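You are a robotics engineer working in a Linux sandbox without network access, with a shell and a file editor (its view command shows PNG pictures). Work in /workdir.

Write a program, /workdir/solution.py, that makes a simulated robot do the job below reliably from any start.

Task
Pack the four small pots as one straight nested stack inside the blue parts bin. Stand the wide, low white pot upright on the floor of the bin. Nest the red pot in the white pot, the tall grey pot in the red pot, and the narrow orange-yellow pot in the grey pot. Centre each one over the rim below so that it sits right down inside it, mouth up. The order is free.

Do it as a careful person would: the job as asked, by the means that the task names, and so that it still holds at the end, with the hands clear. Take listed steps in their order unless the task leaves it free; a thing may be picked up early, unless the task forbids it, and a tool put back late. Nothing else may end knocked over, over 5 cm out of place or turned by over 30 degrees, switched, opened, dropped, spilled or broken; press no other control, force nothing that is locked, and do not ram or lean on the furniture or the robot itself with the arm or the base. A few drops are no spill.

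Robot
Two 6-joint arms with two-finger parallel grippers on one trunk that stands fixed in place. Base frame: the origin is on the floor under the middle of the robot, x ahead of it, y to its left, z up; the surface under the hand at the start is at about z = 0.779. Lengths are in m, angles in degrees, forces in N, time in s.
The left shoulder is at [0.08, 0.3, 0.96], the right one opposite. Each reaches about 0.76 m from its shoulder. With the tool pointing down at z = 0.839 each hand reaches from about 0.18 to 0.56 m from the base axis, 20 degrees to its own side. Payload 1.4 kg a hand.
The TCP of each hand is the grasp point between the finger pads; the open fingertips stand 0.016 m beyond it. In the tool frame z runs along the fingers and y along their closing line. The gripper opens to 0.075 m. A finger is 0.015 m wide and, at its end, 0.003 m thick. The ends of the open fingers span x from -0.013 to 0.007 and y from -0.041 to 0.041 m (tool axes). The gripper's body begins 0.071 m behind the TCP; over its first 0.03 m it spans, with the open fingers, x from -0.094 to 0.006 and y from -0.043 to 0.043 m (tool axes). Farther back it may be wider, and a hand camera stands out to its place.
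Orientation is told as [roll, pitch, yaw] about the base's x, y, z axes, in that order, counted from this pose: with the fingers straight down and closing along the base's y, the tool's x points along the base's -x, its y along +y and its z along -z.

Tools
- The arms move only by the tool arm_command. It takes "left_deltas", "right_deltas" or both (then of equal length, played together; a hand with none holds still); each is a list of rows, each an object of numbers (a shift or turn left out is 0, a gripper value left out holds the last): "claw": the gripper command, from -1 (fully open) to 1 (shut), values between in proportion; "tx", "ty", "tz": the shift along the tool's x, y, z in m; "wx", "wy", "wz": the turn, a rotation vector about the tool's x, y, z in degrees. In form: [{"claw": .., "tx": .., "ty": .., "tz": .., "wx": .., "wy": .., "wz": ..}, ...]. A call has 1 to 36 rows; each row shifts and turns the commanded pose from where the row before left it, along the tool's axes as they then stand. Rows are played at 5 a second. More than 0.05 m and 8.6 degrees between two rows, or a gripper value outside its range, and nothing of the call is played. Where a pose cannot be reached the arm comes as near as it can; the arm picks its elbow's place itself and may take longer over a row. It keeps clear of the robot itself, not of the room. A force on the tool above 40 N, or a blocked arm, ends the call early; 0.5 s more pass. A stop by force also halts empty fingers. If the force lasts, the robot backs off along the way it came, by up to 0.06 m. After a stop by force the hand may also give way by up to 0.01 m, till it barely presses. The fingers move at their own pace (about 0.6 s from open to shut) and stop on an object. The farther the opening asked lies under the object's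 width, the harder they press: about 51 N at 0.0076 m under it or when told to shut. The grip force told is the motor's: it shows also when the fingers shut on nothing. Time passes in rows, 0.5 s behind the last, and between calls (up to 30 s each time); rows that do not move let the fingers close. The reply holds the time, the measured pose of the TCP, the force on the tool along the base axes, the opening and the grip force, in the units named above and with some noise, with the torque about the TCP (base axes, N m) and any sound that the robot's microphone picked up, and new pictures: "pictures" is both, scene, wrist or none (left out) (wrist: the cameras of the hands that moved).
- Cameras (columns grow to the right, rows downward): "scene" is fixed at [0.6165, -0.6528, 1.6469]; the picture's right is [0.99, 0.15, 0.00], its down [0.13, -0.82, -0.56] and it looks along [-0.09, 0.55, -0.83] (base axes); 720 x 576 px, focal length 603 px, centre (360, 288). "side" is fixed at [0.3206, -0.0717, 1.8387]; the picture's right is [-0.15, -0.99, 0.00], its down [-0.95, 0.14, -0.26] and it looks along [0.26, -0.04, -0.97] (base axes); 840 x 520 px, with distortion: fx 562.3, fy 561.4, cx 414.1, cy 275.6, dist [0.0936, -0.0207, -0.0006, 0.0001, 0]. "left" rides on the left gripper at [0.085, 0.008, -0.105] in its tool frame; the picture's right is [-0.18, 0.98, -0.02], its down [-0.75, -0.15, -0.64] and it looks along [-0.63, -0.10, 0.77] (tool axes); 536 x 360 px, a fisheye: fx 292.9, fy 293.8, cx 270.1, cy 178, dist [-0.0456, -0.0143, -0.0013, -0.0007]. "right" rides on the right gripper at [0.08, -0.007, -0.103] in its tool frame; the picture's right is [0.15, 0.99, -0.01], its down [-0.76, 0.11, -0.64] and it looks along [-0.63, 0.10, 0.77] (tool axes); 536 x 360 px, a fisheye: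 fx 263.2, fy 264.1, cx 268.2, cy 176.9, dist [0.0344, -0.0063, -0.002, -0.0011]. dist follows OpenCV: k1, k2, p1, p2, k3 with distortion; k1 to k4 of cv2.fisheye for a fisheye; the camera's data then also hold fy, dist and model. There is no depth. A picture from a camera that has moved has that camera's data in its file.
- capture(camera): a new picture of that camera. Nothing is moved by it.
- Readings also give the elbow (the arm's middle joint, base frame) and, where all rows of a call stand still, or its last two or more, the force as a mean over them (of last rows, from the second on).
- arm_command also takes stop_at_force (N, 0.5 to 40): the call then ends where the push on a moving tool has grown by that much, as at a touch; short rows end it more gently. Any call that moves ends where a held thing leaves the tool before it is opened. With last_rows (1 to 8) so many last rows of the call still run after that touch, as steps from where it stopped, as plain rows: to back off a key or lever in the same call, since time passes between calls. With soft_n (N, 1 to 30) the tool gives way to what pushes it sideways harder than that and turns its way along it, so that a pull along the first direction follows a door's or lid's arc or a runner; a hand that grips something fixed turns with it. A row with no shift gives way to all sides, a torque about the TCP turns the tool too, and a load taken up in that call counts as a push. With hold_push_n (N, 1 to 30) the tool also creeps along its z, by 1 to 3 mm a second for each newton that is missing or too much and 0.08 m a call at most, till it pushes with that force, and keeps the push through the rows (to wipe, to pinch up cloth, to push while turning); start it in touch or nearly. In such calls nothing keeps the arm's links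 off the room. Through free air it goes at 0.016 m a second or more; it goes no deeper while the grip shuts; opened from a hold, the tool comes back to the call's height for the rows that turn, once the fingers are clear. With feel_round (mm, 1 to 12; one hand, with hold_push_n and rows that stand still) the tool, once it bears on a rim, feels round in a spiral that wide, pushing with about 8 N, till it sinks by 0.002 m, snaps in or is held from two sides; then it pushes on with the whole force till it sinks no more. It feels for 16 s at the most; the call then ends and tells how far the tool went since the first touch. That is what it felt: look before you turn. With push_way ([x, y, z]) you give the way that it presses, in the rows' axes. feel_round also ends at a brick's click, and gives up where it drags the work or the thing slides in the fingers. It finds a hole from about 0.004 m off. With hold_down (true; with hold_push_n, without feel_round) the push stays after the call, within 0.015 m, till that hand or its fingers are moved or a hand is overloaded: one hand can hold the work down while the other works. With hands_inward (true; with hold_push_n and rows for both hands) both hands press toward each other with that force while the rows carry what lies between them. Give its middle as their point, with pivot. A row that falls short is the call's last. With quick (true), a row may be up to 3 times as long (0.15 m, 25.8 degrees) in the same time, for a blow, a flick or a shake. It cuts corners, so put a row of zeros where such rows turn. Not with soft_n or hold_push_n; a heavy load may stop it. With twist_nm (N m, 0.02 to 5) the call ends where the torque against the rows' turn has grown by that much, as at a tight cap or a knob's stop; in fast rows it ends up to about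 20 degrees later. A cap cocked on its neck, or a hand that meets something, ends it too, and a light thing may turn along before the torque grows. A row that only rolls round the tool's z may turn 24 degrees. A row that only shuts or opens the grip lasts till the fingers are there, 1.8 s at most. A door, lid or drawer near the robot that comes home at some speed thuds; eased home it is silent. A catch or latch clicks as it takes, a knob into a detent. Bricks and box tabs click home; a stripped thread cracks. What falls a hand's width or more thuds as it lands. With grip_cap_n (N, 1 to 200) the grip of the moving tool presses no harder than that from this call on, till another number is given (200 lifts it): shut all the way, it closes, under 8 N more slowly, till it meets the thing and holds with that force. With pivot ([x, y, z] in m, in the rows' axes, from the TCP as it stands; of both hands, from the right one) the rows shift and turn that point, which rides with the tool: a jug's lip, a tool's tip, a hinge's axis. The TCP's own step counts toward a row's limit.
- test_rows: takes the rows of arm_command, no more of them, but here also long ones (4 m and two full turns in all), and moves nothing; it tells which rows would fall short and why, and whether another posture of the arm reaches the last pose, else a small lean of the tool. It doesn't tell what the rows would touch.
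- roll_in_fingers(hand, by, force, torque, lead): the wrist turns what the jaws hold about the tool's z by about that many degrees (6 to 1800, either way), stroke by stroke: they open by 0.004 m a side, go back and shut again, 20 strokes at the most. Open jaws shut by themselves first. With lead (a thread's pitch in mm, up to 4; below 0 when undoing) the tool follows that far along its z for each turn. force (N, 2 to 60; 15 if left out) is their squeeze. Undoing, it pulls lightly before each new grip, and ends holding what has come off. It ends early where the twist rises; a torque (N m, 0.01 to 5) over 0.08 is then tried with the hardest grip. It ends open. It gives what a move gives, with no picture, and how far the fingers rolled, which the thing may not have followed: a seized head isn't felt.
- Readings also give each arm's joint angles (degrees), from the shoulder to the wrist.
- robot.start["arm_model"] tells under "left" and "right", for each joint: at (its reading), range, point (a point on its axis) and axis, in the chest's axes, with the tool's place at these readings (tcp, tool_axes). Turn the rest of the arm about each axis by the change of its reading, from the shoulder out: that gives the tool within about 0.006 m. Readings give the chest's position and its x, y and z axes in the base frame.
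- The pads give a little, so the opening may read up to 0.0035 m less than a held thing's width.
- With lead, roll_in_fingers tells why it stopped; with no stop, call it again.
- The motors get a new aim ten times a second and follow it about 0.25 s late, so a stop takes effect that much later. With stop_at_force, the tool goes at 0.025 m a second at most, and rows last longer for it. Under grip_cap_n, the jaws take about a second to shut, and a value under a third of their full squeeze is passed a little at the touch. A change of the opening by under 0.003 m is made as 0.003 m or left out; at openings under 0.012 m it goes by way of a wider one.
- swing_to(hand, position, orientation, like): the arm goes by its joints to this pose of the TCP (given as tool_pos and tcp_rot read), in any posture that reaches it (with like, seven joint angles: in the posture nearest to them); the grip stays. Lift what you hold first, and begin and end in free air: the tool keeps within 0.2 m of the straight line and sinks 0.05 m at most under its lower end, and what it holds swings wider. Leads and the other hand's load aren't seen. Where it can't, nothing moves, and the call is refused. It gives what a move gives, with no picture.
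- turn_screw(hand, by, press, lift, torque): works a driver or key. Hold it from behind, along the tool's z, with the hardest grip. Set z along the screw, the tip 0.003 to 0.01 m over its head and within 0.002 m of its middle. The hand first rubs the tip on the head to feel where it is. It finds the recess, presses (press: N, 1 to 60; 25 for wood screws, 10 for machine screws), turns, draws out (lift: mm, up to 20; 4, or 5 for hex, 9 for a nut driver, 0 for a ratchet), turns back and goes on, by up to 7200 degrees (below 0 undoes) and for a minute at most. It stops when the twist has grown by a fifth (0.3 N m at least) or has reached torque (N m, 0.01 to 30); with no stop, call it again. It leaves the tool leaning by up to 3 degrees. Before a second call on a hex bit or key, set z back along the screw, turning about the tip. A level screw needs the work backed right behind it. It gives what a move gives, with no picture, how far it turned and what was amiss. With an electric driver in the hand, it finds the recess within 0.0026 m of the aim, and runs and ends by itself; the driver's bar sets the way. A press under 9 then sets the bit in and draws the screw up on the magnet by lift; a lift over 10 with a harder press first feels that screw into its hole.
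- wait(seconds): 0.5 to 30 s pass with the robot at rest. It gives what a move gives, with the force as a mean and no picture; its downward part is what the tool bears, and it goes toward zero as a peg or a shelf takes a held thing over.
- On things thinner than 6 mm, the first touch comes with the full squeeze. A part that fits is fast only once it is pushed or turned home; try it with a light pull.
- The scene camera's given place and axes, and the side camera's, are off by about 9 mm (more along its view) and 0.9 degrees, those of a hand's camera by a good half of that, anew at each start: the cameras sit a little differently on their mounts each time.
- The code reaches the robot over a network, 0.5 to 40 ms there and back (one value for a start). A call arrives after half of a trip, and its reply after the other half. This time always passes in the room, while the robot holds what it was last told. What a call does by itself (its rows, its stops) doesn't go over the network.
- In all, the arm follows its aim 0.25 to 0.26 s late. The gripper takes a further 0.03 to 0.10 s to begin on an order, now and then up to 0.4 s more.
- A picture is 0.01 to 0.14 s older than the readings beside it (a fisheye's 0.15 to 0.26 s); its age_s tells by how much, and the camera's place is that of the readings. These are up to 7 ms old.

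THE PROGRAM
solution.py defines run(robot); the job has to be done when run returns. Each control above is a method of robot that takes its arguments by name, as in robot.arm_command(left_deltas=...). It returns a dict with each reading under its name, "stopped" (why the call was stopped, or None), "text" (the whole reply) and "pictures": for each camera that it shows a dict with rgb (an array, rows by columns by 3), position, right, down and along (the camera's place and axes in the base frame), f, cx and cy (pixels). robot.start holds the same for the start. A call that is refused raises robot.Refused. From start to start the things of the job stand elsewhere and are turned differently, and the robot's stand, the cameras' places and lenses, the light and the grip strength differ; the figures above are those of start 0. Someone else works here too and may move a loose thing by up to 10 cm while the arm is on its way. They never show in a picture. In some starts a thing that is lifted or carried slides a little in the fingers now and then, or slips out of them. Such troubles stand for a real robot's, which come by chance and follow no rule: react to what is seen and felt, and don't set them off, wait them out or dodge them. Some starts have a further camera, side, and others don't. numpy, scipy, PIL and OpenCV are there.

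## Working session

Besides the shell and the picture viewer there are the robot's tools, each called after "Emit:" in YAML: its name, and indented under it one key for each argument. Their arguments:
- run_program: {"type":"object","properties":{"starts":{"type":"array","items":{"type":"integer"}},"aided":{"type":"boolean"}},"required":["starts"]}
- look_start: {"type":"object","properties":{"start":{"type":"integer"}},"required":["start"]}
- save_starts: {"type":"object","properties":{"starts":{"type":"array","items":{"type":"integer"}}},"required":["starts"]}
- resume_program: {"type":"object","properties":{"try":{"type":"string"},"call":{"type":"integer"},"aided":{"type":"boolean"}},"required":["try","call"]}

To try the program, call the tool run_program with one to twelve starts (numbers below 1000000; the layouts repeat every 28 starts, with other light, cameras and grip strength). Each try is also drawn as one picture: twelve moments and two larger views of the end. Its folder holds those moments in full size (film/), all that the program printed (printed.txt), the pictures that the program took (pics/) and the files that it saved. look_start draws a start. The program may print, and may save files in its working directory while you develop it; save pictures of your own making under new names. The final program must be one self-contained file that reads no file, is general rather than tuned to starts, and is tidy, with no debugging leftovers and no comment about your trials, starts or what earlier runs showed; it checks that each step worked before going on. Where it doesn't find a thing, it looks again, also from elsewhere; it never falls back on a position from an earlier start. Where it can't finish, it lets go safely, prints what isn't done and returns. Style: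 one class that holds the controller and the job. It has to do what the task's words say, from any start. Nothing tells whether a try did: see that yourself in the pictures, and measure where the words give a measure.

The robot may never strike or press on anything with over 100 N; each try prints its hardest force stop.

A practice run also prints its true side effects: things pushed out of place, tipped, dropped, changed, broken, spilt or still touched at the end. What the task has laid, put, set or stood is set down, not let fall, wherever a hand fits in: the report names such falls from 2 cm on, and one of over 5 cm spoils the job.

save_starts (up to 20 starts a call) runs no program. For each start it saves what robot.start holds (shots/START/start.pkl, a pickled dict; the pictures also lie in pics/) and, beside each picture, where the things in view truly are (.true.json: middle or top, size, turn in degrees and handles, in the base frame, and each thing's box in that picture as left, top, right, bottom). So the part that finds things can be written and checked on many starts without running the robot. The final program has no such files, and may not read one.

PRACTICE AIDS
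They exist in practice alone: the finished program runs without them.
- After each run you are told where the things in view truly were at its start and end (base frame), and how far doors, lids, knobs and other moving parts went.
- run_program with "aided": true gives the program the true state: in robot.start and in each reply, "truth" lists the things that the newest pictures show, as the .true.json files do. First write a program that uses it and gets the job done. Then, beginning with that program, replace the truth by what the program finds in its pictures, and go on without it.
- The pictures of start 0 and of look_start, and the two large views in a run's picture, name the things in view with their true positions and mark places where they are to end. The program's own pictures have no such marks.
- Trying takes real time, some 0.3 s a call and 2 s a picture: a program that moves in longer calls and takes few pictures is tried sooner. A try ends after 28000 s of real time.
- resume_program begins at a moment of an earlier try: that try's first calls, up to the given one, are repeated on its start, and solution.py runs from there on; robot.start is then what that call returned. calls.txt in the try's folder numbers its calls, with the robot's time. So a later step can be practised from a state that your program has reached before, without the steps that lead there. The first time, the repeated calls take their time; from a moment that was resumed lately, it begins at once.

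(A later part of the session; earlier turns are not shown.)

```bash
cd /workdir && ls && wc -l src/*.py && cat build.sh && cat src/a_head.py
```

```text
build.sh
exp
mont.py
o1
o2
pics
runs
shots
show.py
sol_dev.py
solution.py
src
start0
v
  435 src/a_head.py
  122 src/c_core.py
  230 src/d_see.py
  134 src/e_move.py
  126 src/f_plan.py
  376 src/g_job.py
    5 src/z_dev.py
 1428 total
cat src/[a-z]_*.py > sol_dev.py
( cat sol_dev.py; echo; echo "NOSIDE=${1:-0}"; cat exp/harness.py ) > solution.py
python3 -c "import solution"
"""Nest four pots (white, red, grey, orange) as one stack inside the blue parts bin.

One Kalman filter holds the places of the things together with the errors of the
cameras and arms; it is fed by fitting outlines to the pictures.  A sampling planner
chooses grasps that are in reach and clear, and the last centimetres of every pick
and placement are steered by the hand's camera.  Lengths are in m, angles in rad.
"""
import itertools
from types import SimpleNamespace

import cv2
import numpy as np
from scipy import ndimage
from scipy.spatial import ConvexHull, cKDTree
from scipy.spatial.transform import Rotation

DEG = np.pi / 180
UP = np.array([0.0, 0.0, 1.0])
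HANDS = ("left", "right")

# The arm: link lengths, the TCP from the wrist's centre, and each joint's lag by friction.
SHOULDER, UPPER_ARM, FOREARM, WRIST = 0.02, 0.264, 0.2522, 0.074
ELBOW_STRAIGHT = 13.76 * DEG
TCP_OFFSET = np.array([0.044, 0.0, 0.1663])
JOINT_LAG = np.array([0.2, 0.7, 0.5, 0.45, 0.3, 0.3]) * DEG
JOINT_RANGE = np.array([[-138, -83, 4, -86, -86, -116], [138, 113, 171, 86, 86, 116]]) * DEG
FOLDED = np.array([0, -40, 130, 50, 0, 0]) * DEG
LOOKOUT = np.array([0, 10, 65, 80, 0, 0]) * DEG
DOWN = np.diag([-1.0, 1.0, -1.0])
OPEN = 0.075
# How far the tool may lie from where the joint model puts it.
PLAY = np.array(3 * [0.0025] + 3 * [0.4 * DEG])

# The +y finger in tool axes, y counted from its pad: its outline as the hand's camera
# sees it, and the corners of its solid.
MIRROR = np.array([1.0, -1.0, 1.0])
FINGER_OUTLINE = np.array([
    [-0.0507, 0.0022, -0.0367], [-0.0069, -0.0003, 0.0129], [0.006, 0.0001, 0.0165],
    [0.0068, 0.0029, 0.016], [0.007, 0.0076, -0.0113], [0.0069, 0.0239, -0.0501],
    [0.0038, 0.0256, -0.0653]])
FINGER_SOLID = np.vstack([FINGER_OUTLINE, [[0.004, 0.003, -0.066], [-0.09, 0.003, -0.066],
                                           [-0.09, 0.02, -0.066]]])
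# The middle of each hand camera's housing, in tool axes.
HOUSING = {"left": (0.091, 0.009, -0.12), "right": (0.091, -0.009, -0.12)}
PALM_SOLID = np.array(list(itertools.product((-0.094, 0.004), (-0.05, 0.05), (-0.1, -0.062))))

# Nominal shapes; the size of each thing is measured as a scale on them.
# Pots, from the outermost inward: rim radius, foot radius, height.
POTS = {"white": (0.0436, 0.0385, 0.0504), "red": (0.0386, 0.0335, 0.0702),
        "grey": (0.0353, 0.0311, 0.1104), "orange": (0.0319, 0.028, 0.08)}
# The bin: half width, half length, height, height of the low front, length of the slope.
BIN = (0.0725, 0.111, 0.115, 0.053, 0.048)
# What each pot stands in, and how high over the foot of that its floor or taper stops it.
BELOW = {"white": ("bin", 0.004), "red": ("white", 0.004), "grey": ("red", 0.0235), "orange": ("grey", 0.02)}
# The depth of the bench in front of the cabinet that stands on it.
STRIP = 0.405
COLOURED = ("bin", "red", "orange")

# The planner's costs: of setting a pot down for a new grasp, and of what is not worth trying.
REGRASP, HOPELESS = 4.0, 300.0
HEADINGS = np.arange(0, 360, 4) * DEG
# Heights of a pot over its place: above the first it has stuck; up to the second it may be let go.
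STUCK, LET_GO = 0.01, 0.018


# ---------------------------------------------------------------- geometry

def unit(v):
    return v / np.maximum(np.linalg.norm(v, axis=-1, keepdims=True), 1e-12)


def turn(vector):
    """Rotation matrix of a rotation vector."""
    return cv2.Rodrigues(np.asarray(vector, float))[0]


def about(axis, angle):
    """Rotation matrices about the coordinate axis 0, 1 or 2."""
    i, j = (axis + 1) % 3, (axis + 2) % 3
    rot = np.zeros(np.shape(angle) + (3, 3))
    rot[..., axis, axis] = 1
    rot[..., i, i] = rot[..., j, j] = np.cos(angle)
    rot[..., j, i] = np.sin(angle)
    rot[..., i, j] = -rot[..., j, i]
    return rot


def frame(place=(0, 0, 0), rot=np.eye(3)):
    """4 x 4 poses from places and rotation matrices."""
    place = np.asarray(place, float)
    pose = np.zeros(np.broadcast_shapes(place.shape[:-1], rot.shape[:-2]) + (4, 4))
    pose[..., :3, :3], pose[..., :3, 3], pose[..., 3, 3] = rot, place, 1
    return pose


def apply(pose, points):
    return points @ np.swapaxes(pose[..., :3, :3], -1, -2) + pose[..., None, :3, 3]


def shifted(pose, shift):
    return frame(pose[..., :3, 3] + shift, pose[..., :3, :3])


def nudged(pose, twist):
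    """The pose shifted, and turned about its own origin, along the outer axes."""
    return frame(pose[..., :3, 3] + twist[:3], turn(twist[3:6]) @ pose[..., :3, :3])


def difference(goal, pose):
    """The twist that nudges the pose to the goal."""
    spin = Rotation.from_matrix(goal[:3, :3] @ pose[:3, :3].T).as_rotvec()
    return np.r_[goal[:3, 3] - pose[:3, 3], spin]


def grid(*axes):
    return np.stack(np.meshgrid(*axes, indexing="ij"), -1).reshape(-1, len(axes))


def steeply(excess):
    return np.exp(np.minimum(excess, 8))


def midpoints(count):
    return (np.arange(count) + 0.5) / count


def blocked(points, eye, faces, solid):
    """Which points lie behind a solid face of a convex body, seen from the eye."""
    slope = (points - eye) @ faces[:, :3].T + 1e-12
    hit = -(faces[:, :3] @ eye + faces[:, 3]) / slope
    enter, leave = np.where(slope < 0, hit, -np.inf), np.where(slope > 0, hit, np.inf)
    first, last = enter.max(1), leave.min(1)
    return (first < last) & (last > 0) & (
        (first < 1) & solid[enter.argmax(1)] | (last < 1) & solid[leave.argmin(1)])


# ---------------------------------------------------------------- kinematics

def chain(base, q):
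    """Points and axes of the six joints, and the tool's pose."""
    swing = about(2, q[..., 0])
    pitch = np.cumsum(q[..., 1:4], -1)
    upper, fore, hand = (swing @ about(1, angle) for angle in
                         (pitch[..., 0], pitch[..., 1] - ELBOW_STRAIGHT, pitch[..., 2]))
    shoulder = base + SHOULDER * swing[..., 0]
    elbow = shoulder + UPPER_ARM * upper[..., 2]
    wrist = elbow + FOREARM * fore[..., 2]
    centre = wrist + WRIST * hand[..., 2]
    rot = hand @ about(0, q[..., 4]) @ about(2, q[..., 5])
    points = np.stack([base + 0 * elbow, shoulder, elbow, wrist, centre, centre], -2)
    axes = np.stack([swing[..., 2]] + 3 * [swing[..., 1]] + [hand[..., 0], rot[..., 2]], -2)
    return points, axes, frame(centre + rot @ TCP_OFFSET, rot)


def joints_for(base, pose, least_bend):
    """Joint angles that come nearest to tool poses, and the reach left (below 0: too far)."""
    centre = pose[..., :3, 3] - pose[..., :3, :3] @ TCP_OFFSET - base
    swing = np.arctan2(centre[..., 1], centre[..., 0])
    rot = about(2, -swing) @ pose[..., :3, :3]
    pitch = np.arctan2(rot[..., 0, 2], rot[..., 2, 2]) % (2 * np.pi)
    out = np.hypot(centre[..., 0], centre[..., 1]) - SHOULDER - WRIST * np.sin(pitch)
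    up = centre[..., 2] - WRIST * np.cos(pitch)
    span = np.hypot(out, up)
    bend = np.arccos(np.clip((span ** 2 - UPPER_ARM ** 2 - FOREARM ** 2)
                             / (2 * UPPER_ARM * FOREARM), -1, np.cos(least_bend)))
    lean = np.arctan2(out, up) - np.arctan2(FOREARM * np.sin(bend),
                                            UPPER_ARM + FOREARM * np.cos(bend))
    elbow = bend + ELBOW_STRAIGHT
    q = np.stack([swing, lean, elbow, pitch - lean - elbow,
                  np.arcsin(np.clip(-rot[..., 1, 2], -1, 1)),
                  np.arctan2(rot[..., 1, 0], rot[..., 1, 1])], -1)
    return q, UPPER_ARM + FOREARM - span


def between(start, goal, step):
    """Poses on the straight way to the goal, about a step apart."""
    twist = difference(goal, start)
    count = int(max(np.linalg.norm(twist[:3]), 0.2 * np.linalg.norm(twist[3:])) / step) + 1
    return np.array([nudged(start, twist * (i + 1) / count) for i in range(count)])


def rows_through(base, path):
    """Rows that lead from the first joint angles of a path through the others, easing out."""
    def steps(part):
        poses = chain(base, np.array(part))[2]
        moves = np.linalg.inv(poses[:-1]) @ poses[1:]
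        return np.c_[moves[:, :3, 3], Rotation.from_matrix(moves[:, :3, :3]).as_rotvec() / DEG]

    fine = [path[0]]
    for start, end in zip(path, path[1:]):
        for count in itertools.count(2):
            part = np.linspace(start, end, count)
            if (np.linalg.norm(steps(part).reshape(-1, 2, 3), axis=2) < (0.04, 8)).all():
                break
        fine += list(part[1:])
    fine[-1:] = [fine[-2] + share * (fine[-1] - fine[-2]) for share in (0.55, 0.85, 1)]
    return [dict(zip(("tx", "ty", "tz", "wx", "wy", "wz"), row)) for row in steps(fine).tolist()]


# ---------------------------------------------------------------- pictures

def pixels(view, points):
    """Pixels of points given in the camera's axes."""
    x, y, z = np.moveaxis(points, -1, 0)
    k = view.dist
    if view.fisheye:
        r = np.hypot(x, y) + 1e-9
        angle = np.minimum(np.arctan2(r, z), 1.45)
        s = angle * angle
        gain = angle * (1 + s * (k[0] + s * (k[1] + s * (k[2] + s * k[3])))) / r
        u, v = x * gain, y * gain
    else:
        z = np.maximum(z, 1e-3)
        x, y = x / z, y / z
        s = np.minimum(x * x + y * y, 1.5)
        gain = 1 + s * (k[0] + s * (k[1] + s * k[4])) + 2 * (k[2] * y + k[3] * x) * (s < 1.5)
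        u, v = x * gain + k[3] * s, y * gain + k[2] * s
    return np.stack([u, v], -1) * view.focal + view.centre


def project(view, eye, points):
    return pixels(view, (points - eye[:3, 3]) @ eye[:3, :3])


def project_edges(view, eye, points, tangents):
    """Pixels of edge points and the unit normals there."""
    at = project(view, eye, points)
    along = unit(project(view, eye, points + 1e-3 * tangents) - at)
    return at, along[..., ::-1] * [-1, 1]


def sample(image, at):
    """Bilinear look-up for an array of pixels of any shape."""
    flat = at.reshape(-1, 2).astype(np.float32)
    rows = np.resize(flat, (-(-len(flat) // 512), 512, 2))
    found = cv2.remap(image, rows, None, cv2.INTER_LINEAR, borderMode=cv2.BORDER_CONSTANT)
    return found.reshape(-1, *image.shape[2:])[:len(flat)].reshape(at.shape[:-1] + image.shape[2:])


def make_view(name, picture):
    """A picture with its lens, its edge directions and its colour maps."""
    rgb = np.asarray(picture["rgb"], np.float32)
    image = cv2.GaussianBlur(rgb, (0, 0), 0.7)
    soft = np.log(cv2.GaussianBlur(rgb, (0, 0), 1.0) + 25)
    gx, gy = cv2.Sobel(soft, -1, 1, 0) / 8, cv2.Sobel(soft, -1, 0, 1) / 8
    xx, xy, yy = (cv2.GaussianBlur(g.sum(2), (0, 0), 0.8) for g in (gx * gx, gx * gy, gy * gy))
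    noise = 5 * np.percentile(xx + yy, 40) + 0.012 ** 2
    r, g, b = np.moveaxis(image / (image.sum(2, keepdims=True) + 30), 2, 0)
    tints = {"bin": b - np.maximum(r, g), "red": r - 1.7 * np.maximum(g, b) + 0.04,
             "orange": np.minimum(np.minimum(r - 0.04, 1.4 * g) - 1.45 * b, 2.1 * g - r + 0.1)}
    lit = cv2.morphologyEx((image.max(2) > 14).astype(np.uint8), cv2.MORPH_CLOSE, np.ones((15, 15)))
    u, _, vt = np.linalg.svd(np.column_stack([picture[k] for k in ("right", "down", "along")]))
    return SimpleNamespace(
        name=name, image=image, pose=frame(picture["position"], u @ vt),
        focal=np.array([picture["f"], picture.get("fy", picture["f"])]),
        centre=np.array([picture["cx"], picture["cy"]]) - 0.5,
        dist=np.r_[picture.get("dist", []), np.zeros(5)], fisheye=picture.get("model") == "fisheye",
        grain=np.dstack([xx - yy, 2 * xy]) / (xx + yy + np.float32(noise))[..., None],
        colour={k: np.clip((tint - 0.06) / 0.08, 0, 1) for k, tint in tints.items()},
        valid=cv2.erode(lit, np.ones((7, 7)), borderValue=0).astype(np.float32))


def edge_support(view, at, normals):
    """Near 1 where the picture has an edge that runs the expected way, else 0 or less."""
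    nx, ny = normals[..., 0], normals[..., 1]
    grain = sample(view.grain, at)
    return grain[..., 0] * (nx * nx - ny * ny) + grain[..., 1] * 2 * nx * ny


def nearest_edges(view, at, normals, reach):
    """Offsets along the normals to the likeliest edges, and how distinct these are."""
    steps = np.arange(-reach - 1, reach + 1.01, 0.5)
    side = normals[:, None, ::-1] * [-1.5, 1.5]
    line = at[:, None] + steps[:, None] * normals[:, None]
    shade = sum(sample(view.image, line + k * side) for k in (-1, 0, 1)) / 3
    slope = np.linalg.norm(shade[:, 4:] - shade[:, :-4], axis=2) / (shade.mean((1, 2))[:, None] + 30)
    before, here, after, steps = slope[:, :-2], slope[:, 1:-1], slope[:, 2:], steps[3:-3]
    merit = (here >= before) * (here > after) * here ** 0.7 * np.exp(-(steps / (0.9 * reach)) ** 2)
    best = np.arange(len(at)), merit.argmax(1)
    a, b, c, found = before[best], here[best], after[best], merit[best] > 0
    offset = steps[best[1]] + 0.25 * (a - c) / np.minimum(a - 2 * b + c, -1e-9)
    return np.where(found, offset, 0), found * b * b / (b * b + 0.06 ** 2)


# ---------------------------------------------------------------- shapes

def polyline(corners, counts):
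    """Points along a line of corners, with the line's direction at each."""
    runs = list(zip(corners, np.diff(corners, axis=0), counts))
    return (np.vstack([start + np.outer(midpoints(n), run) for start, run, n in runs]),
            np.vstack([np.tile(unit(run), (n, 1)) for _, run, n in runs]))


def corners_of(name):
    """Corners of a thing's convex hull in its own axes, from the middle of its foot."""
    if name == "bin":
        wide, long, high, front, slope = BIN
        side = ((long, 0), (long, high), (slope - long, high), (-long, front), (-long, 0))
        return np.array([[x, y, z] for x in (-wide, wide) for y, z in side])
    rim, foot, height = POTS[name]
    ring = about(2, 2 * np.pi * midpoints(20))[..., 0]
    return np.vstack([foot * ring, rim * ring + height * UP])


def bin_outline(eye, spacing):
    """Points and tangents of the bin's silhouette; the eye is in the bin's axes."""
    corners = corners_of("bin")
    ahead = unit(corners.mean(0) - eye)
    right = unit(np.cross(ahead, [0.3, 0.5, 0.01]))
    seen = (corners - eye) @ np.column_stack([right, np.cross(ahead, right), ahead])
    loop = ConvexHull(seen[:, :2] / np.maximum(seen[:, 2:], 1e-3)).vertices[::-1]
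    loop = corners[np.r_[loop, loop[0]]]
    lengths = np.linalg.norm(np.diff(loop, axis=0), axis=1)
    points, tangents = polyline(loop, np.ceil(lengths / spacing).astype(int))
    return points, tangents, np.full(len(points), spacing), np.ones(len(points), bool)


def pot_outline(name, eye, count, axis=UP):
    """Points, tangents, lengths and silhouette flags of the edges that a pot shows.

    The eyes, of which there may be many, and the points count from its foot.
    """
    rim, foot, height = POTS[name]
    level = (eye * axis).sum(-1, keepdims=True)
    flat = eye - level * axis
    distance = np.linalg.norm(flat, axis=-1, keepdims=True) + 1e-9
    graze = np.arccos(np.clip((foot + (rim - foot) * level / height) / distance, -1, 1))
    run, one = midpoints(count), np.ones_like(graze)
    near, far = (2 * run - 1) * graze, graze + 2 * run * (np.pi - graze)
    above, below = level > height, level < 0
    parts = [(near, 1, 2 * graze * rim * np.where(above, 1.5, 1), ~above, -1),
             (far, above, 2 * (np.pi - graze) * (rim * above + foot * below), True, 2 * above - 1),
             (near, 0, 2 * graze * foot * (1 if name in COLOURED else 0.5), True, 1),
             (graze * np.sign(run - 0.5), 2 * run % 1, 2 * height * (graze > 0.3), True, 0)]
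    angle, rise, length, outer, sense = (
        np.concatenate([part[k] * one * np.ones(count) for part in parts], -1) for k in range(5))
    toward, axis = (flat / distance)[..., None, :], np.asarray(axis)[..., None, :]
    beside = np.cross(axis, toward)
    cos, sin, rise, sense = (a[..., None] for a in (np.cos(angle), np.sin(angle), rise, sense))
    radial = cos * toward + sin * beside
    slant = radial * (rim - foot) + axis * height
    tangents = np.where(sense == 0, np.sign(sin) * slant / height, sense * (cos * beside - sin * toward))
    return radial * foot + rise * slant, tangents, length / count, outer > 0


def finger_outline(width):
    points, tangents = polyline(FINGER_OUTLINE + [0, width / 2, 0], (8, 3, 3, 5, 8, 3))
    return np.vstack([points, points * MIRROR]), np.vstack([tangents, -tangents * MIRROR])


def surface_of(name):
    """Points all over the walls of a thing, in its own axes."""
    corners = corners_of(name)
    if name == "bin":
        tops = polyline(corners[[1, 2, 3, 8, 7, 6, 1]], (30, 14, 24, 14, 30, 24))[0]
        tops = np.vstack([tops, tops * [0.925, 0.95, 1]])
        feet = tops * [1, 1, 0]
    else:
        feet, tops = np.split(corners, 2)
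    return np.linspace(feet, tops, 18).reshape(-1, 3)


def hand_balls(hand, width):
    """Centres and radii of balls that cover the hand and its camera, in tool axes."""
    back = polyline(np.array([[0.005, 0, 0.017, 0.002], [0.003, 0, -0.011, 0.004],
                              [-0.004, 0, -0.05, 0.012], [-0.006, 0, -0.066, 0.012]]), (4, 4, 1))[0]
    edge = np.linspace([-0.006, 0, 0.011, 0.002], [-0.075, 0, -0.064, 0.008], 9)
    finger = np.vstack([back, edge])
    finger[:, 1] = width / 2 + finger[:, 3]
    palm = grid([-0.005, -0.03, -0.058, -0.083], [-0.032, 0, 0.032], [-0.082], [0.014])
    wrist = [[-0.044, 0, z, 0.033] for z in (-0.115, -0.14, -0.166, -0.24)] + [[-0.09, 0, -0.166, 0.035]]
    boom = np.linspace([0, 0, -0.115, 0.007], [*HOUSING[hand], 0.007], 6)
    return np.vstack([finger, finger * [1, -1, 1, 1], palm, wrist, boom, [[*HOUSING[hand], 0.017]]])


def grasp_pose(name, side, tilt, depth, ahead=0.0):
    """The tool's pose in a pot's axes, tilted toward +x with its tips this deep under the rim.

    Side 1 or -1 pinches the wall on that side; side 0 centres the hand on the pot.
    """
    rim, foot, height = POTS[name]
    rot = about(0, -side * (rim - foot) / height) @ about(1, -tilt) @ DOWN
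    middle = 0.45 * depth * np.tan(tilt) - 0.01 * np.cos(tilt) ** 3
    tip = [(middle if side else min(middle + 0.003, 0.008)) + ahead, side * (rim - 0.002), height - depth]
    return frame(tip - rot @ FINGER_OUTLINE[2], rot)


def grasps_of(name, bare=1.0):
    """Ways to hold a pot whose wall is bare this far down from the rim.

    Each has the tool's pose and opening for taking the pot and for leaving it, the
    direction that the hand comes from, and a cost.  The filled orange pot is held from outside.
    """
    def add(side, pose, cost, **special):
        wide, free = (0.026, 0.016) if side else (OPEN, OPEN)
        usual = dict(side=side, take=pose, wide=wide, leave=pose, free=free, back=UP, tips=False, cost=cost)
        grasps.append(SimpleNamespace(**{**usual, **special}))

    grasps, (rim, _, height) = [], POTS[name]
    for tilt in np.array([0, 12, 22, 30, 37, 43, 48, 53, 57, 61, 65, 69, 73, 76]) * DEG:
        steep = (tilt / (55 * DEG)) ** 4
        if name == "orange":
            for short in (0, 0.005, 0.01, 0.015, 0.02) if tilt > 63 * DEG else (0,):
                add(0, grasp_pose(name, 0, tilt, min(0.014 + short / 2, bare), -short), steep + (short / 0.005) ** 2)
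        elif tilt < 70 * DEG:
            depth = min(0.016 if name == "white" else 0.019, 0.034 / np.tan(tilt + 1e-6), bare)
            for side in (1, -1):
                add(side, grasp_pose(name, side, tilt, depth), steep)
    # An empty pot that is too far away for these is pinched by its near wall, which tips it.
    for side, lean in itertools.product((1, -1), np.array([40, 48, 55, 61, 66]) * DEG):
        if name != "orange":
            pose = grasp_pose(name, side, 0, 0.014)
            wide = 0.014 + 0.014 * np.tan(lean)
            hinge = frame([0, side * (rim - 0.002), height])
            take = hinge @ frame(rot=about(0, -side * lean)) @ np.linalg.inv(hinge) @ pose
            add(side, pose, 5 + (lean / (50 * DEG)) ** 4, tips=True, wide=wide, back=-take[:3, 2],
                take=take @ frame([0, side * (wide / 2 - 0.006), 0]))
    return grasps


def finishes_of(name):
    """How far a pot may lean and how high it may be when it is let go, each with a cost; cheapest first.

    Where the bin's wall keeps the hand up, a pot is stood on the edge of its foot or sinks the last bit alone.
    """
    choices = grid(np.array([0, 18, 32] if name == "white" else [0]) * DEG, np.linspace(0, LET_GO, 3))
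    return sorted(((lean / (11 * DEG)) ** 2 + (drop / 0.007) ** 3, lean, drop) for lean, drop in choices)


def leaning(name, side, lean):
    """The pose of a pot that stands on the edge of its foot with this side raised."""
    _, foot, height = POTS[name]
    return frame(np.sin(lean) * np.array([0, side * height / 4, foot]), about(0, side * lean))
```

```bash
cd /workdir && cat src/g_job.py
```

```text
    # ------------------------------------------------------------ finding the things

    def look(self, *cameras):
        return [self.view(camera, self.robot.capture(camera=camera)["pictures"][camera]) for camera in cameras]

    def confirm(self, views, name, majority=0):
        """Fit a thing in these views, and keep the fit if they bear it out.  None: they cannot tell."""
        before = self.mean.copy(), self.cov.copy()
        verdicts = [self.register(view, name) for view in views]
        if verdicts.count(True) >= max(1, verdicts.count(False) + majority):
            self.checked(name, views, verdicts)  # DEV
            return True
        self.mean, self.cov = before
        self.checked(name, views, verdicts)  # DEV
        return False if False in verdicts else None

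    def track(self, views, name):
        """Confirm a thing where it stood on the bench, or else search for it."""
        if name in self.things:
            self.unsettle(name, 0.004)
            if self.confirm(views, name):
                return True
        pose, merit = self.find_bin(views) if name == "bin" else self.find_pot(views, name)
        if merit > 0.15:
            self.locate(name, pose, np.zeros(6))
            self.unsettle(name, 0.012)
            if self.confirm(views, name):
                return True
        if name != "bin":
            self.things.pop(name, None)
        return False

    def survey(self):
        """Draw the arms back and look for the bin and the loose pots; returns those not seen from anywhere."""
        missing = [name for name in (*COLOURED, "grey", "white") if name not in self.stack]
        for aside, posture in itertools.product((0, 0.3, -0.3), (FOLDED, LOOKOUT)):
            middle = self.pose("bin")[:3, 3] if "bin" in self.things else np.array([0.6, 0, 0])
            for hand in HANDS:
                self.fold(hand, middle + [0, aside, 0], posture)
            views = self.look(*self.fixed, *HANDS)
            if "bin" not in missing or self.track(views, "bin"):
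                missing = [name for name in missing if name != "bin" and not self.track(views, name)]
                self.find_edge(views)
            if not missing:
                break
        return missing

    def gauge(self, views, name):
        """How high the top pot sits over its place in the stack; None if it is not seen there."""
        below = BELOW[name][0]
        rest, heights = self.rest(name), np.arange(-0.006, 0.05, 0.002) if below in POTS else np.zeros(1)
        shifts = grid(*2 * [np.arange(-0.026, 0.0261, 0.002)], [0])
        merits = np.tile(-np.square(shifts / 0.007).sum(1), (len(heights), 1))
        for row, height in zip(merits, heights):
            self.locate(name, frame(rest + height * UP), np.zeros(6))
            for view, pot in itertools.product(views, self.stack[-2:]):
                edges = self.outline(view, pot)
                if len(edges.points):
                    merit, shown = self.judge(view, pot, edges, shifts @ self.eye(view)[:3, :3])
                    row += merit - 0.15 * shown
        level, best = np.unravel_index(merits.argmax(), merits.shape)
        self.note("gauge", name, shifts[best] * 1000, np.round(merits.max(1)).astype(int))  # DEV
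        # The white pot stands flat, and so does the red one once it is down.
        loose = 0 if name == "white" else 0.2 if name == "red" and heights[level] < STUCK else 1
        spread = [0.0015, 0.0015, *loose * np.array([0.003, DEG, DEG]), 0]
        self.locate(name, frame(rest + loose * heights[level] * UP), spread, below)
        self.mean[self.slots["white"][:3]] += shifts[best] @ self.pose("bin")[:3, :3]
        self.unsettle("white", 0.003)
        seen = self.confirm(views, self.tallest(), majority=1)
        if seen and name in COLOURED:
            band = apply(self.pose(name), corners_of(name)[20:] * 0.9)
            seen = any(sample(view.colour[name] * view.valid, project(view, self.eye(view), band)).mean() > 0.15
                       for view in views)
        return None if seen is False else self.pose(name)[2, 3] - self.rest(name)[2]

    def inspect(self):
        """Look at the stack from close by, and gauge the pot on top."""
        top = self.rest(self.stack[-1])
        hand, other = sorted(HANDS, key=lambda side: np.linalg.norm(top - self.arms[side].base))
        way = unit((top - self.arms[hand].base) * [1, 1, 0])
        goal = frame(np.r_[(top - 0.06 * way)[:2], self.bench() + 0.2],
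                     about(2, np.arctan2(way[1], way[0])) @ about(1, -10 * DEG) @ DOWN)
        self.fold(other, top)
        self.travel(hand, self.tool(hand, self.joints(hand, self.within_reach(hand, goal), 40 * DEG)[0]), OPEN)
        views = self.look(*self.fixed, hand, other)
        self.track(views, "bin")
        return self.gauge(views, self.stack[-1])

    def tallest(self):
        return max(self.stack, key=lambda name: self.mouth(name)[2])

    def follow_stack(self, views, slid):
        """Fit the bin and the stack in it, which may have slid by about so much; False if they are gone."""
        def there(name, base):
            for shift in (slid, 0.01):
                self.unsettle(base, shift)
                if self.confirm(views, name) is not False:
                    return True
            return False

        return there("bin", "bin") and (not self.stack or there(self.tallest(), "white"))

    def rest(self, name):
        """Where the foot of a pot belongs."""
        below, floor = BELOW[name]
        if below == "bin":
            return apply(self.pose("bin"), self.spot[None])[0] + floor * UP
        return np.r_[self.mouth(below)[:2], self.pose(below)[2, 3] + floor]

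    def stack_up(self, name):
        """Take a pot to be in its place, until a look at the stack says otherwise."""
        self.locate(name, frame(self.rest(name)), np.zeros(6), BELOW[name][0])
        self.stack.append(name)

    # ------------------------------------------------------------ handling the pots

    def holds(self, move):
        width = self.reading[move.hand + "_width"]
        return 0.0007 < width < 0.014 if move.grasp.side else 0.05 < width < 2 * POTS[move.name][0] + 0.0025

    def watch(self, move, cameras, slid=0.0005):
        """Look again at a held pot and at the stack."""
        if not self.holds(move):
            raise RuntimeError(f"the {move.name} pot is not in the fingers")
        views = self.look(*cameras)
        if not self.follow_stack(views, slid) and move.final:
            raise RuntimeError("the bin is no longer where it was")
        for shift, tilt in ((0.002, 3 * DEG), (0.006, 10 * DEG)):
            self.unsettle(move.name, shift, tilt)
            if self.confirm(views, move.name):
                return
        if move.final:
            raise RuntimeError(f"the {move.name} pot has slid in the fingers")

    def approach(self, move):
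        """Bring the open fingers round a pot, steering by the hand's camera."""
        name, hand = move.name, move.hand
        planned = self.pose(name)[:3, 3]

        def over(height):
            return self.pose(name) @ frame(rot=about(2, move.take)) @ shifted(move.grasp.take, height * move.grasp.back)

        self.travel(hand, over(0.05), move.grasp.wide)
        for height, cameras in ((0.026, (hand, *self.fixed)), (0, (hand,))):
            views = self.look(*cameras)
            self.unsettle("white" if name in self.stack else name, 0.006)
            if not self.confirm(views, name) or np.linalg.norm(self.pose(name)[:3, 3] - planned) > 0.025:
                raise RuntimeError(f"the {name} pot is no longer where it was")
            if not height:
                self.settle(hand, over(0.026), [0.002, 0.002, 0.004])
            miss = self.settle(hand, over(height), 0.002 if name in self.stack else 0.003)
        if np.linalg.norm(miss) > 0.009:
            raise RuntimeError(f"the fingers did not get round the {name} pot")

    def pick(self, move):
        """Take a pot and lift it a little."""
        name, hand, grasp = move.name, move.hand, move.grasp
        self.approach(move)
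        shut = 0 if grasp.side else 0.046
        width = self.grip(hand, shut)
        # Only a narrow band of a stuck pot is bare: the width tells if the fingers are over or under it.
        for _ in range(4 if name in self.stack else 0):
            self.tell(move, "band")  # DEV
            if self.holds(move):
                break
            self.grip(hand, grasp.wide)
            self.settle(hand, shifted(self.tool(hand), (0.003 if width > 0.05 else -0.003) * UP), 0.0015)
            width = self.grip(hand, shut)
        if not self.holds(move):
            raise RuntimeError(f"the fingers missed the {name} pot")
        held = np.linalg.inv(grasp.leave)
        if not grasp.tips:
            met = np.linalg.inv(self.tool(hand)) @ self.pose(name) @ frame(rot=about(2, move.take))
            held = shifted(met, [0, held[1, 3] - met[1, 3], 0])
        self.locate(name, self.tool(hand) @ held, np.zeros(6), hand)
        self.stack = [pot for pot in self.stack if pot != name]
        self.fallen.discard(name)
        self.unsettle(name, 0.008 if grasp.tips else 0.002, 4 * DEG)
        self.settle(hand, shifted(self.tool(hand), 0.018 * UP), 0.008)
        self.watch(move, (hand, *self.fixed))
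        self.tell(move, "lifted")  # DEV
        grasp.leave = np.linalg.inv(self.pose(name)) @ self.tool(hand)

    def lead(self, move, foot, lean=0.0):
        """The tool's pose that holds the pot with its foot there, and the foot in tool axes."""
        held = nudged(self.things[move.name].origin, self.value(move.name))
        pot = frame(foot, about(2, move.leave)) @ leaning(move.name, move.grasp.side, lean)
        return pot @ np.linalg.inv(held), held[:3, 3]

    def bring(self, move, foot, tolerance, lean=0.0):
        goal, point = self.lead(move, foot, lean)
        return self.settle(move.hand, goal, tolerance, point)

    def stand(self, move):
        """Set the held pot on the bench or on the floor of the bin."""
        def foot(height):
            return (self.rest(move.name) if move.final else np.r_[move.spot[:2], self.bench()]) + height * UP

        def hover(height):
            goal, point = self.lead(move, foot(height))
            self.settle(move.hand, self.within_reach(move.hand, goal), 0.005, point)

        low = max(0.028, move.drop + 2 * POTS[move.name][1] * np.sin(move.lean) + 0.01)
        heights = (BIN[2] + 0.02, low) if move.final else (low,)
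        self.travel(move.hand, self.lead(move, foot(heights[0]))[0])
        for height in heights:
            hover(height)
            self.watch(move, (move.hand, *self.fixed))
            hover(height)
            self.tell(move, "hover")  # DEV
        miss = self.bring(move, foot(move.drop), [0.006, 0.006, 0.003], move.lean)
        self.tell(move, "down")  # DEV
        if miss[2] < -LET_GO:
            raise RuntimeError(f"the {move.name} pot does not come down")

    def enter(self, move):
        """Centre the held pot over the rim below and dip it in, trying a little aside if it lands on the rim."""
        name, hand, below = move.name, move.hand, BELOW[move.name][0]
        cameras = (hand, *self.fixed, HANDS[hand == "left"])
        self.travel(hand, self.lead(move, np.r_[self.mouth(below)[:2], self.bench() + BIN[2] + 0.04])[0])
        self.watch(move, cameras, 0.002)
        for attempt in range(8):
            aside = 0.0005 * attempt * about(2, 2.4 * attempt)[:, 0]
            self.bring(move, self.mouth(below) + 0.009 * UP, 0.003)
            for _ in range(3):
                self.watch(move, cameras)
                off = np.linalg.norm((self.pose(name)[:3, 3] - self.mouth(below) - aside)[:2])
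                self.bring(move, self.mouth(below) + aside + 0.005 * UP, [0.001, 0.001, 0.003])
                if off < 0.003:
                    break
            self.tell(move, "hover")  # DEV
            self.glide(hand, self.lead(move, self.mouth(below) + aside - 0.018 * UP)[0], 0.004)
            self.watch(move, cameras, 0.002)
            self.tell(move, "entered")  # DEV
            if self.pose(name)[2, 3] < self.mouth(below)[2] - 0.009:
                return
        raise RuntimeError(f"the {name} pot does not enter the {below} pot")

    def lower(self, move):
        """Let the held pot down inside the one below, as far as the fingers can follow."""
        end = self.rest(move.name) + move.drop * UP
        if not move.grasp.side:
            fingers = hand_balls(move.hand, OPEN)[:36]
            lowest = (apply(self.lead(move, end)[0], fingers[:, :3])[:, 2] - fingers[:, 3]).min()
            end[2] += self.mouth(BELOW[move.name][0])[2] + 0.002 - lowest
        miss = self.bring(move, end, [0.004, 0.004, 0.0025])
        self.tell(move, "down")  # DEV
        if miss[2] < -LET_GO:
            raise RuntimeError(f"the {move.name} pot does not come down")

    def release(self, move):
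        """Open the fingers and draw them up out of the pot."""
        foot = np.r_[self.pose(move.name)[:2, 3], self.bench()]
        self.grip(move.hand, move.grasp.free)
        if move.final:
            self.stack_up(move.name)
        else:
            self.locate(move.name, frame(foot), [0.004, 0.004, 0, 0, 0, 0])
        self.move = None
        self.settle(move.hand, shifted(self.tool(move.hand), 0.03 * UP), 0.008)

    def transfer(self, move):
        """Carry out a planned move from the grasp to the release."""
        self.move, stuck = move, move.name in self.stack
        self.pick(move)
        if stuck:
            self.bring(move, self.pose(move.name)[:3, 3], 0.004)
        elif move.final:
            costs = self.final_stances(move.hand, move.name, [move.grasp], self.rest(move.name)[None])
            finish, _, _, heading = np.unravel_index(costs.argmin(), costs.shape)
            (_, move.lean, move.drop), move.leave = finishes_of(move.name)[finish], HEADINGS[heading]
            self.note("finish", round(move.lean / DEG), move.drop, "cost", costs.min())  # DEV
        if not (move.final and self.stack):
            self.stand(move)
        else:
            if not stuck:
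                self.enter(move)
            self.lower(move)
        self.release(move)

    def carries(self, move):
        return move.name in self.things and self.things[move.name].holder == move.hand

    def break_off(self):
        """End a move that has failed: set down what is still held, and take the fingers clear."""
        move = self.move
        name, hand = move.name, move.hand
        if self.carries(move) and not self.holds(move):
            self.fallen.add(name)
            del self.things[name]
            if np.linalg.norm((self.tool(hand)[:3, 3] - self.rest(name))[:2]) < 0.08:
                self.stack_up(name)
        else:
            self.snags.append(self.tool(hand, self.arms[hand].goal))
        if self.carries(move):
            spots, costs = self.free_spots(name)
            holds = [(move.grasp.leave, move.grasp.free)]
            costs = costs[:, None] + self.stances(hand, holds, frame(spots), 0.025, [])[:, 0]
            spot, heading = np.unravel_index(costs.argmin(), costs.shape)
            move.final, move.spot, move.leave, move.lean, move.drop = False, spots[spot], HEADINGS[heading], 0, 0
            self.stand(move)
            self.release(move)
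        else:
            self.grip(hand, move.grasp.wide)
            self.move = None
            self.settle(hand, shifted(self.tool(hand) @ frame(-0.02 * UP), 0.025 * UP), 0.015)

    def let_go(self):
        """Lower a pot that cannot be taken anywhere until it bears on something, and release it."""
        self.move.final = False
        self.bring(self.move, np.r_[self.pose(self.move.name)[:2, 3], self.bench()], 0.005)
        self.release(self.move)

    # ------------------------------------------------------------ the job

    def step(self):
        """Check the stack, and make the next move unless the job is done."""
        while self.stack:
            name, self.nested = self.stack[-1], len(self.stack) - 1
            height = self.inspect()
            self.tell(SimpleNamespace(name=name, hand="left"), f"RESULT {height}")  # DEV
            if height is None:
                del self.things[self.stack.pop()]
            elif height < STUCK:
                break
            else:
                self.retire()
                return self.transfer(self.plan_turn(name))
        self.nested = len(self.stack)
        if self.nested < len(POTS):
            name, missing = list(POTS)[self.nested], self.survey()
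            if name in missing and "bin" not in missing:
                # It may lie on its side, or be in the stack after all.
                self.fallen.add(name)
                self.stack_up(name)
            if name in missing:
                raise RuntimeError("not found: " + ", ".join(missing))
            if not self.stack:
                self.spot = self.choose_spot()
            self.transfer(self.plan(name))

    def begin(self):
        """Calibrate the hands' cameras and draw the arms up and back."""
        for hand in HANDS:
            self.calibrate_mount(hand, self.robot.start["pictures"][hand])
        for hand in HANDS:
            self.glide(hand, shifted(self.tool(hand), 0.09 * UP), 0.03)
            self.follow(hand, [FOLDED])

    def retire(self):
        for hand in HANDS:
            self.fold(hand, self.pose("bin")[:3, 3] if "bin" in self.things else self.arms[hand].base + [1, 0, 0])

    def attempt(self, action):
        """Carry out an action; a setback ends it and is printed."""
        try:
            action()
        except (RuntimeError, self.robot.Refused) as setback:
            print(f"Setback: {setback}")
            self.note("SETBACK", setback)  # DEV

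    def run(self):
        self.attempt(self.begin)
        for _ in range(24):
            self.attempt(self.step)
            for remedy in (self.break_off, self.break_off, self.break_off, self.let_go):
                if self.move:
                    self.attempt(remedy)
            if self.nested == len(POTS) or self.move:
                break
        if not self.move:
            self.attempt(self.retire)
        left = ", ".join(list(POTS)[self.nested:])
        print(f"Not done: these pots are not nested in the bin: {left}." if left else "The four pots are nested in the bin.")
```

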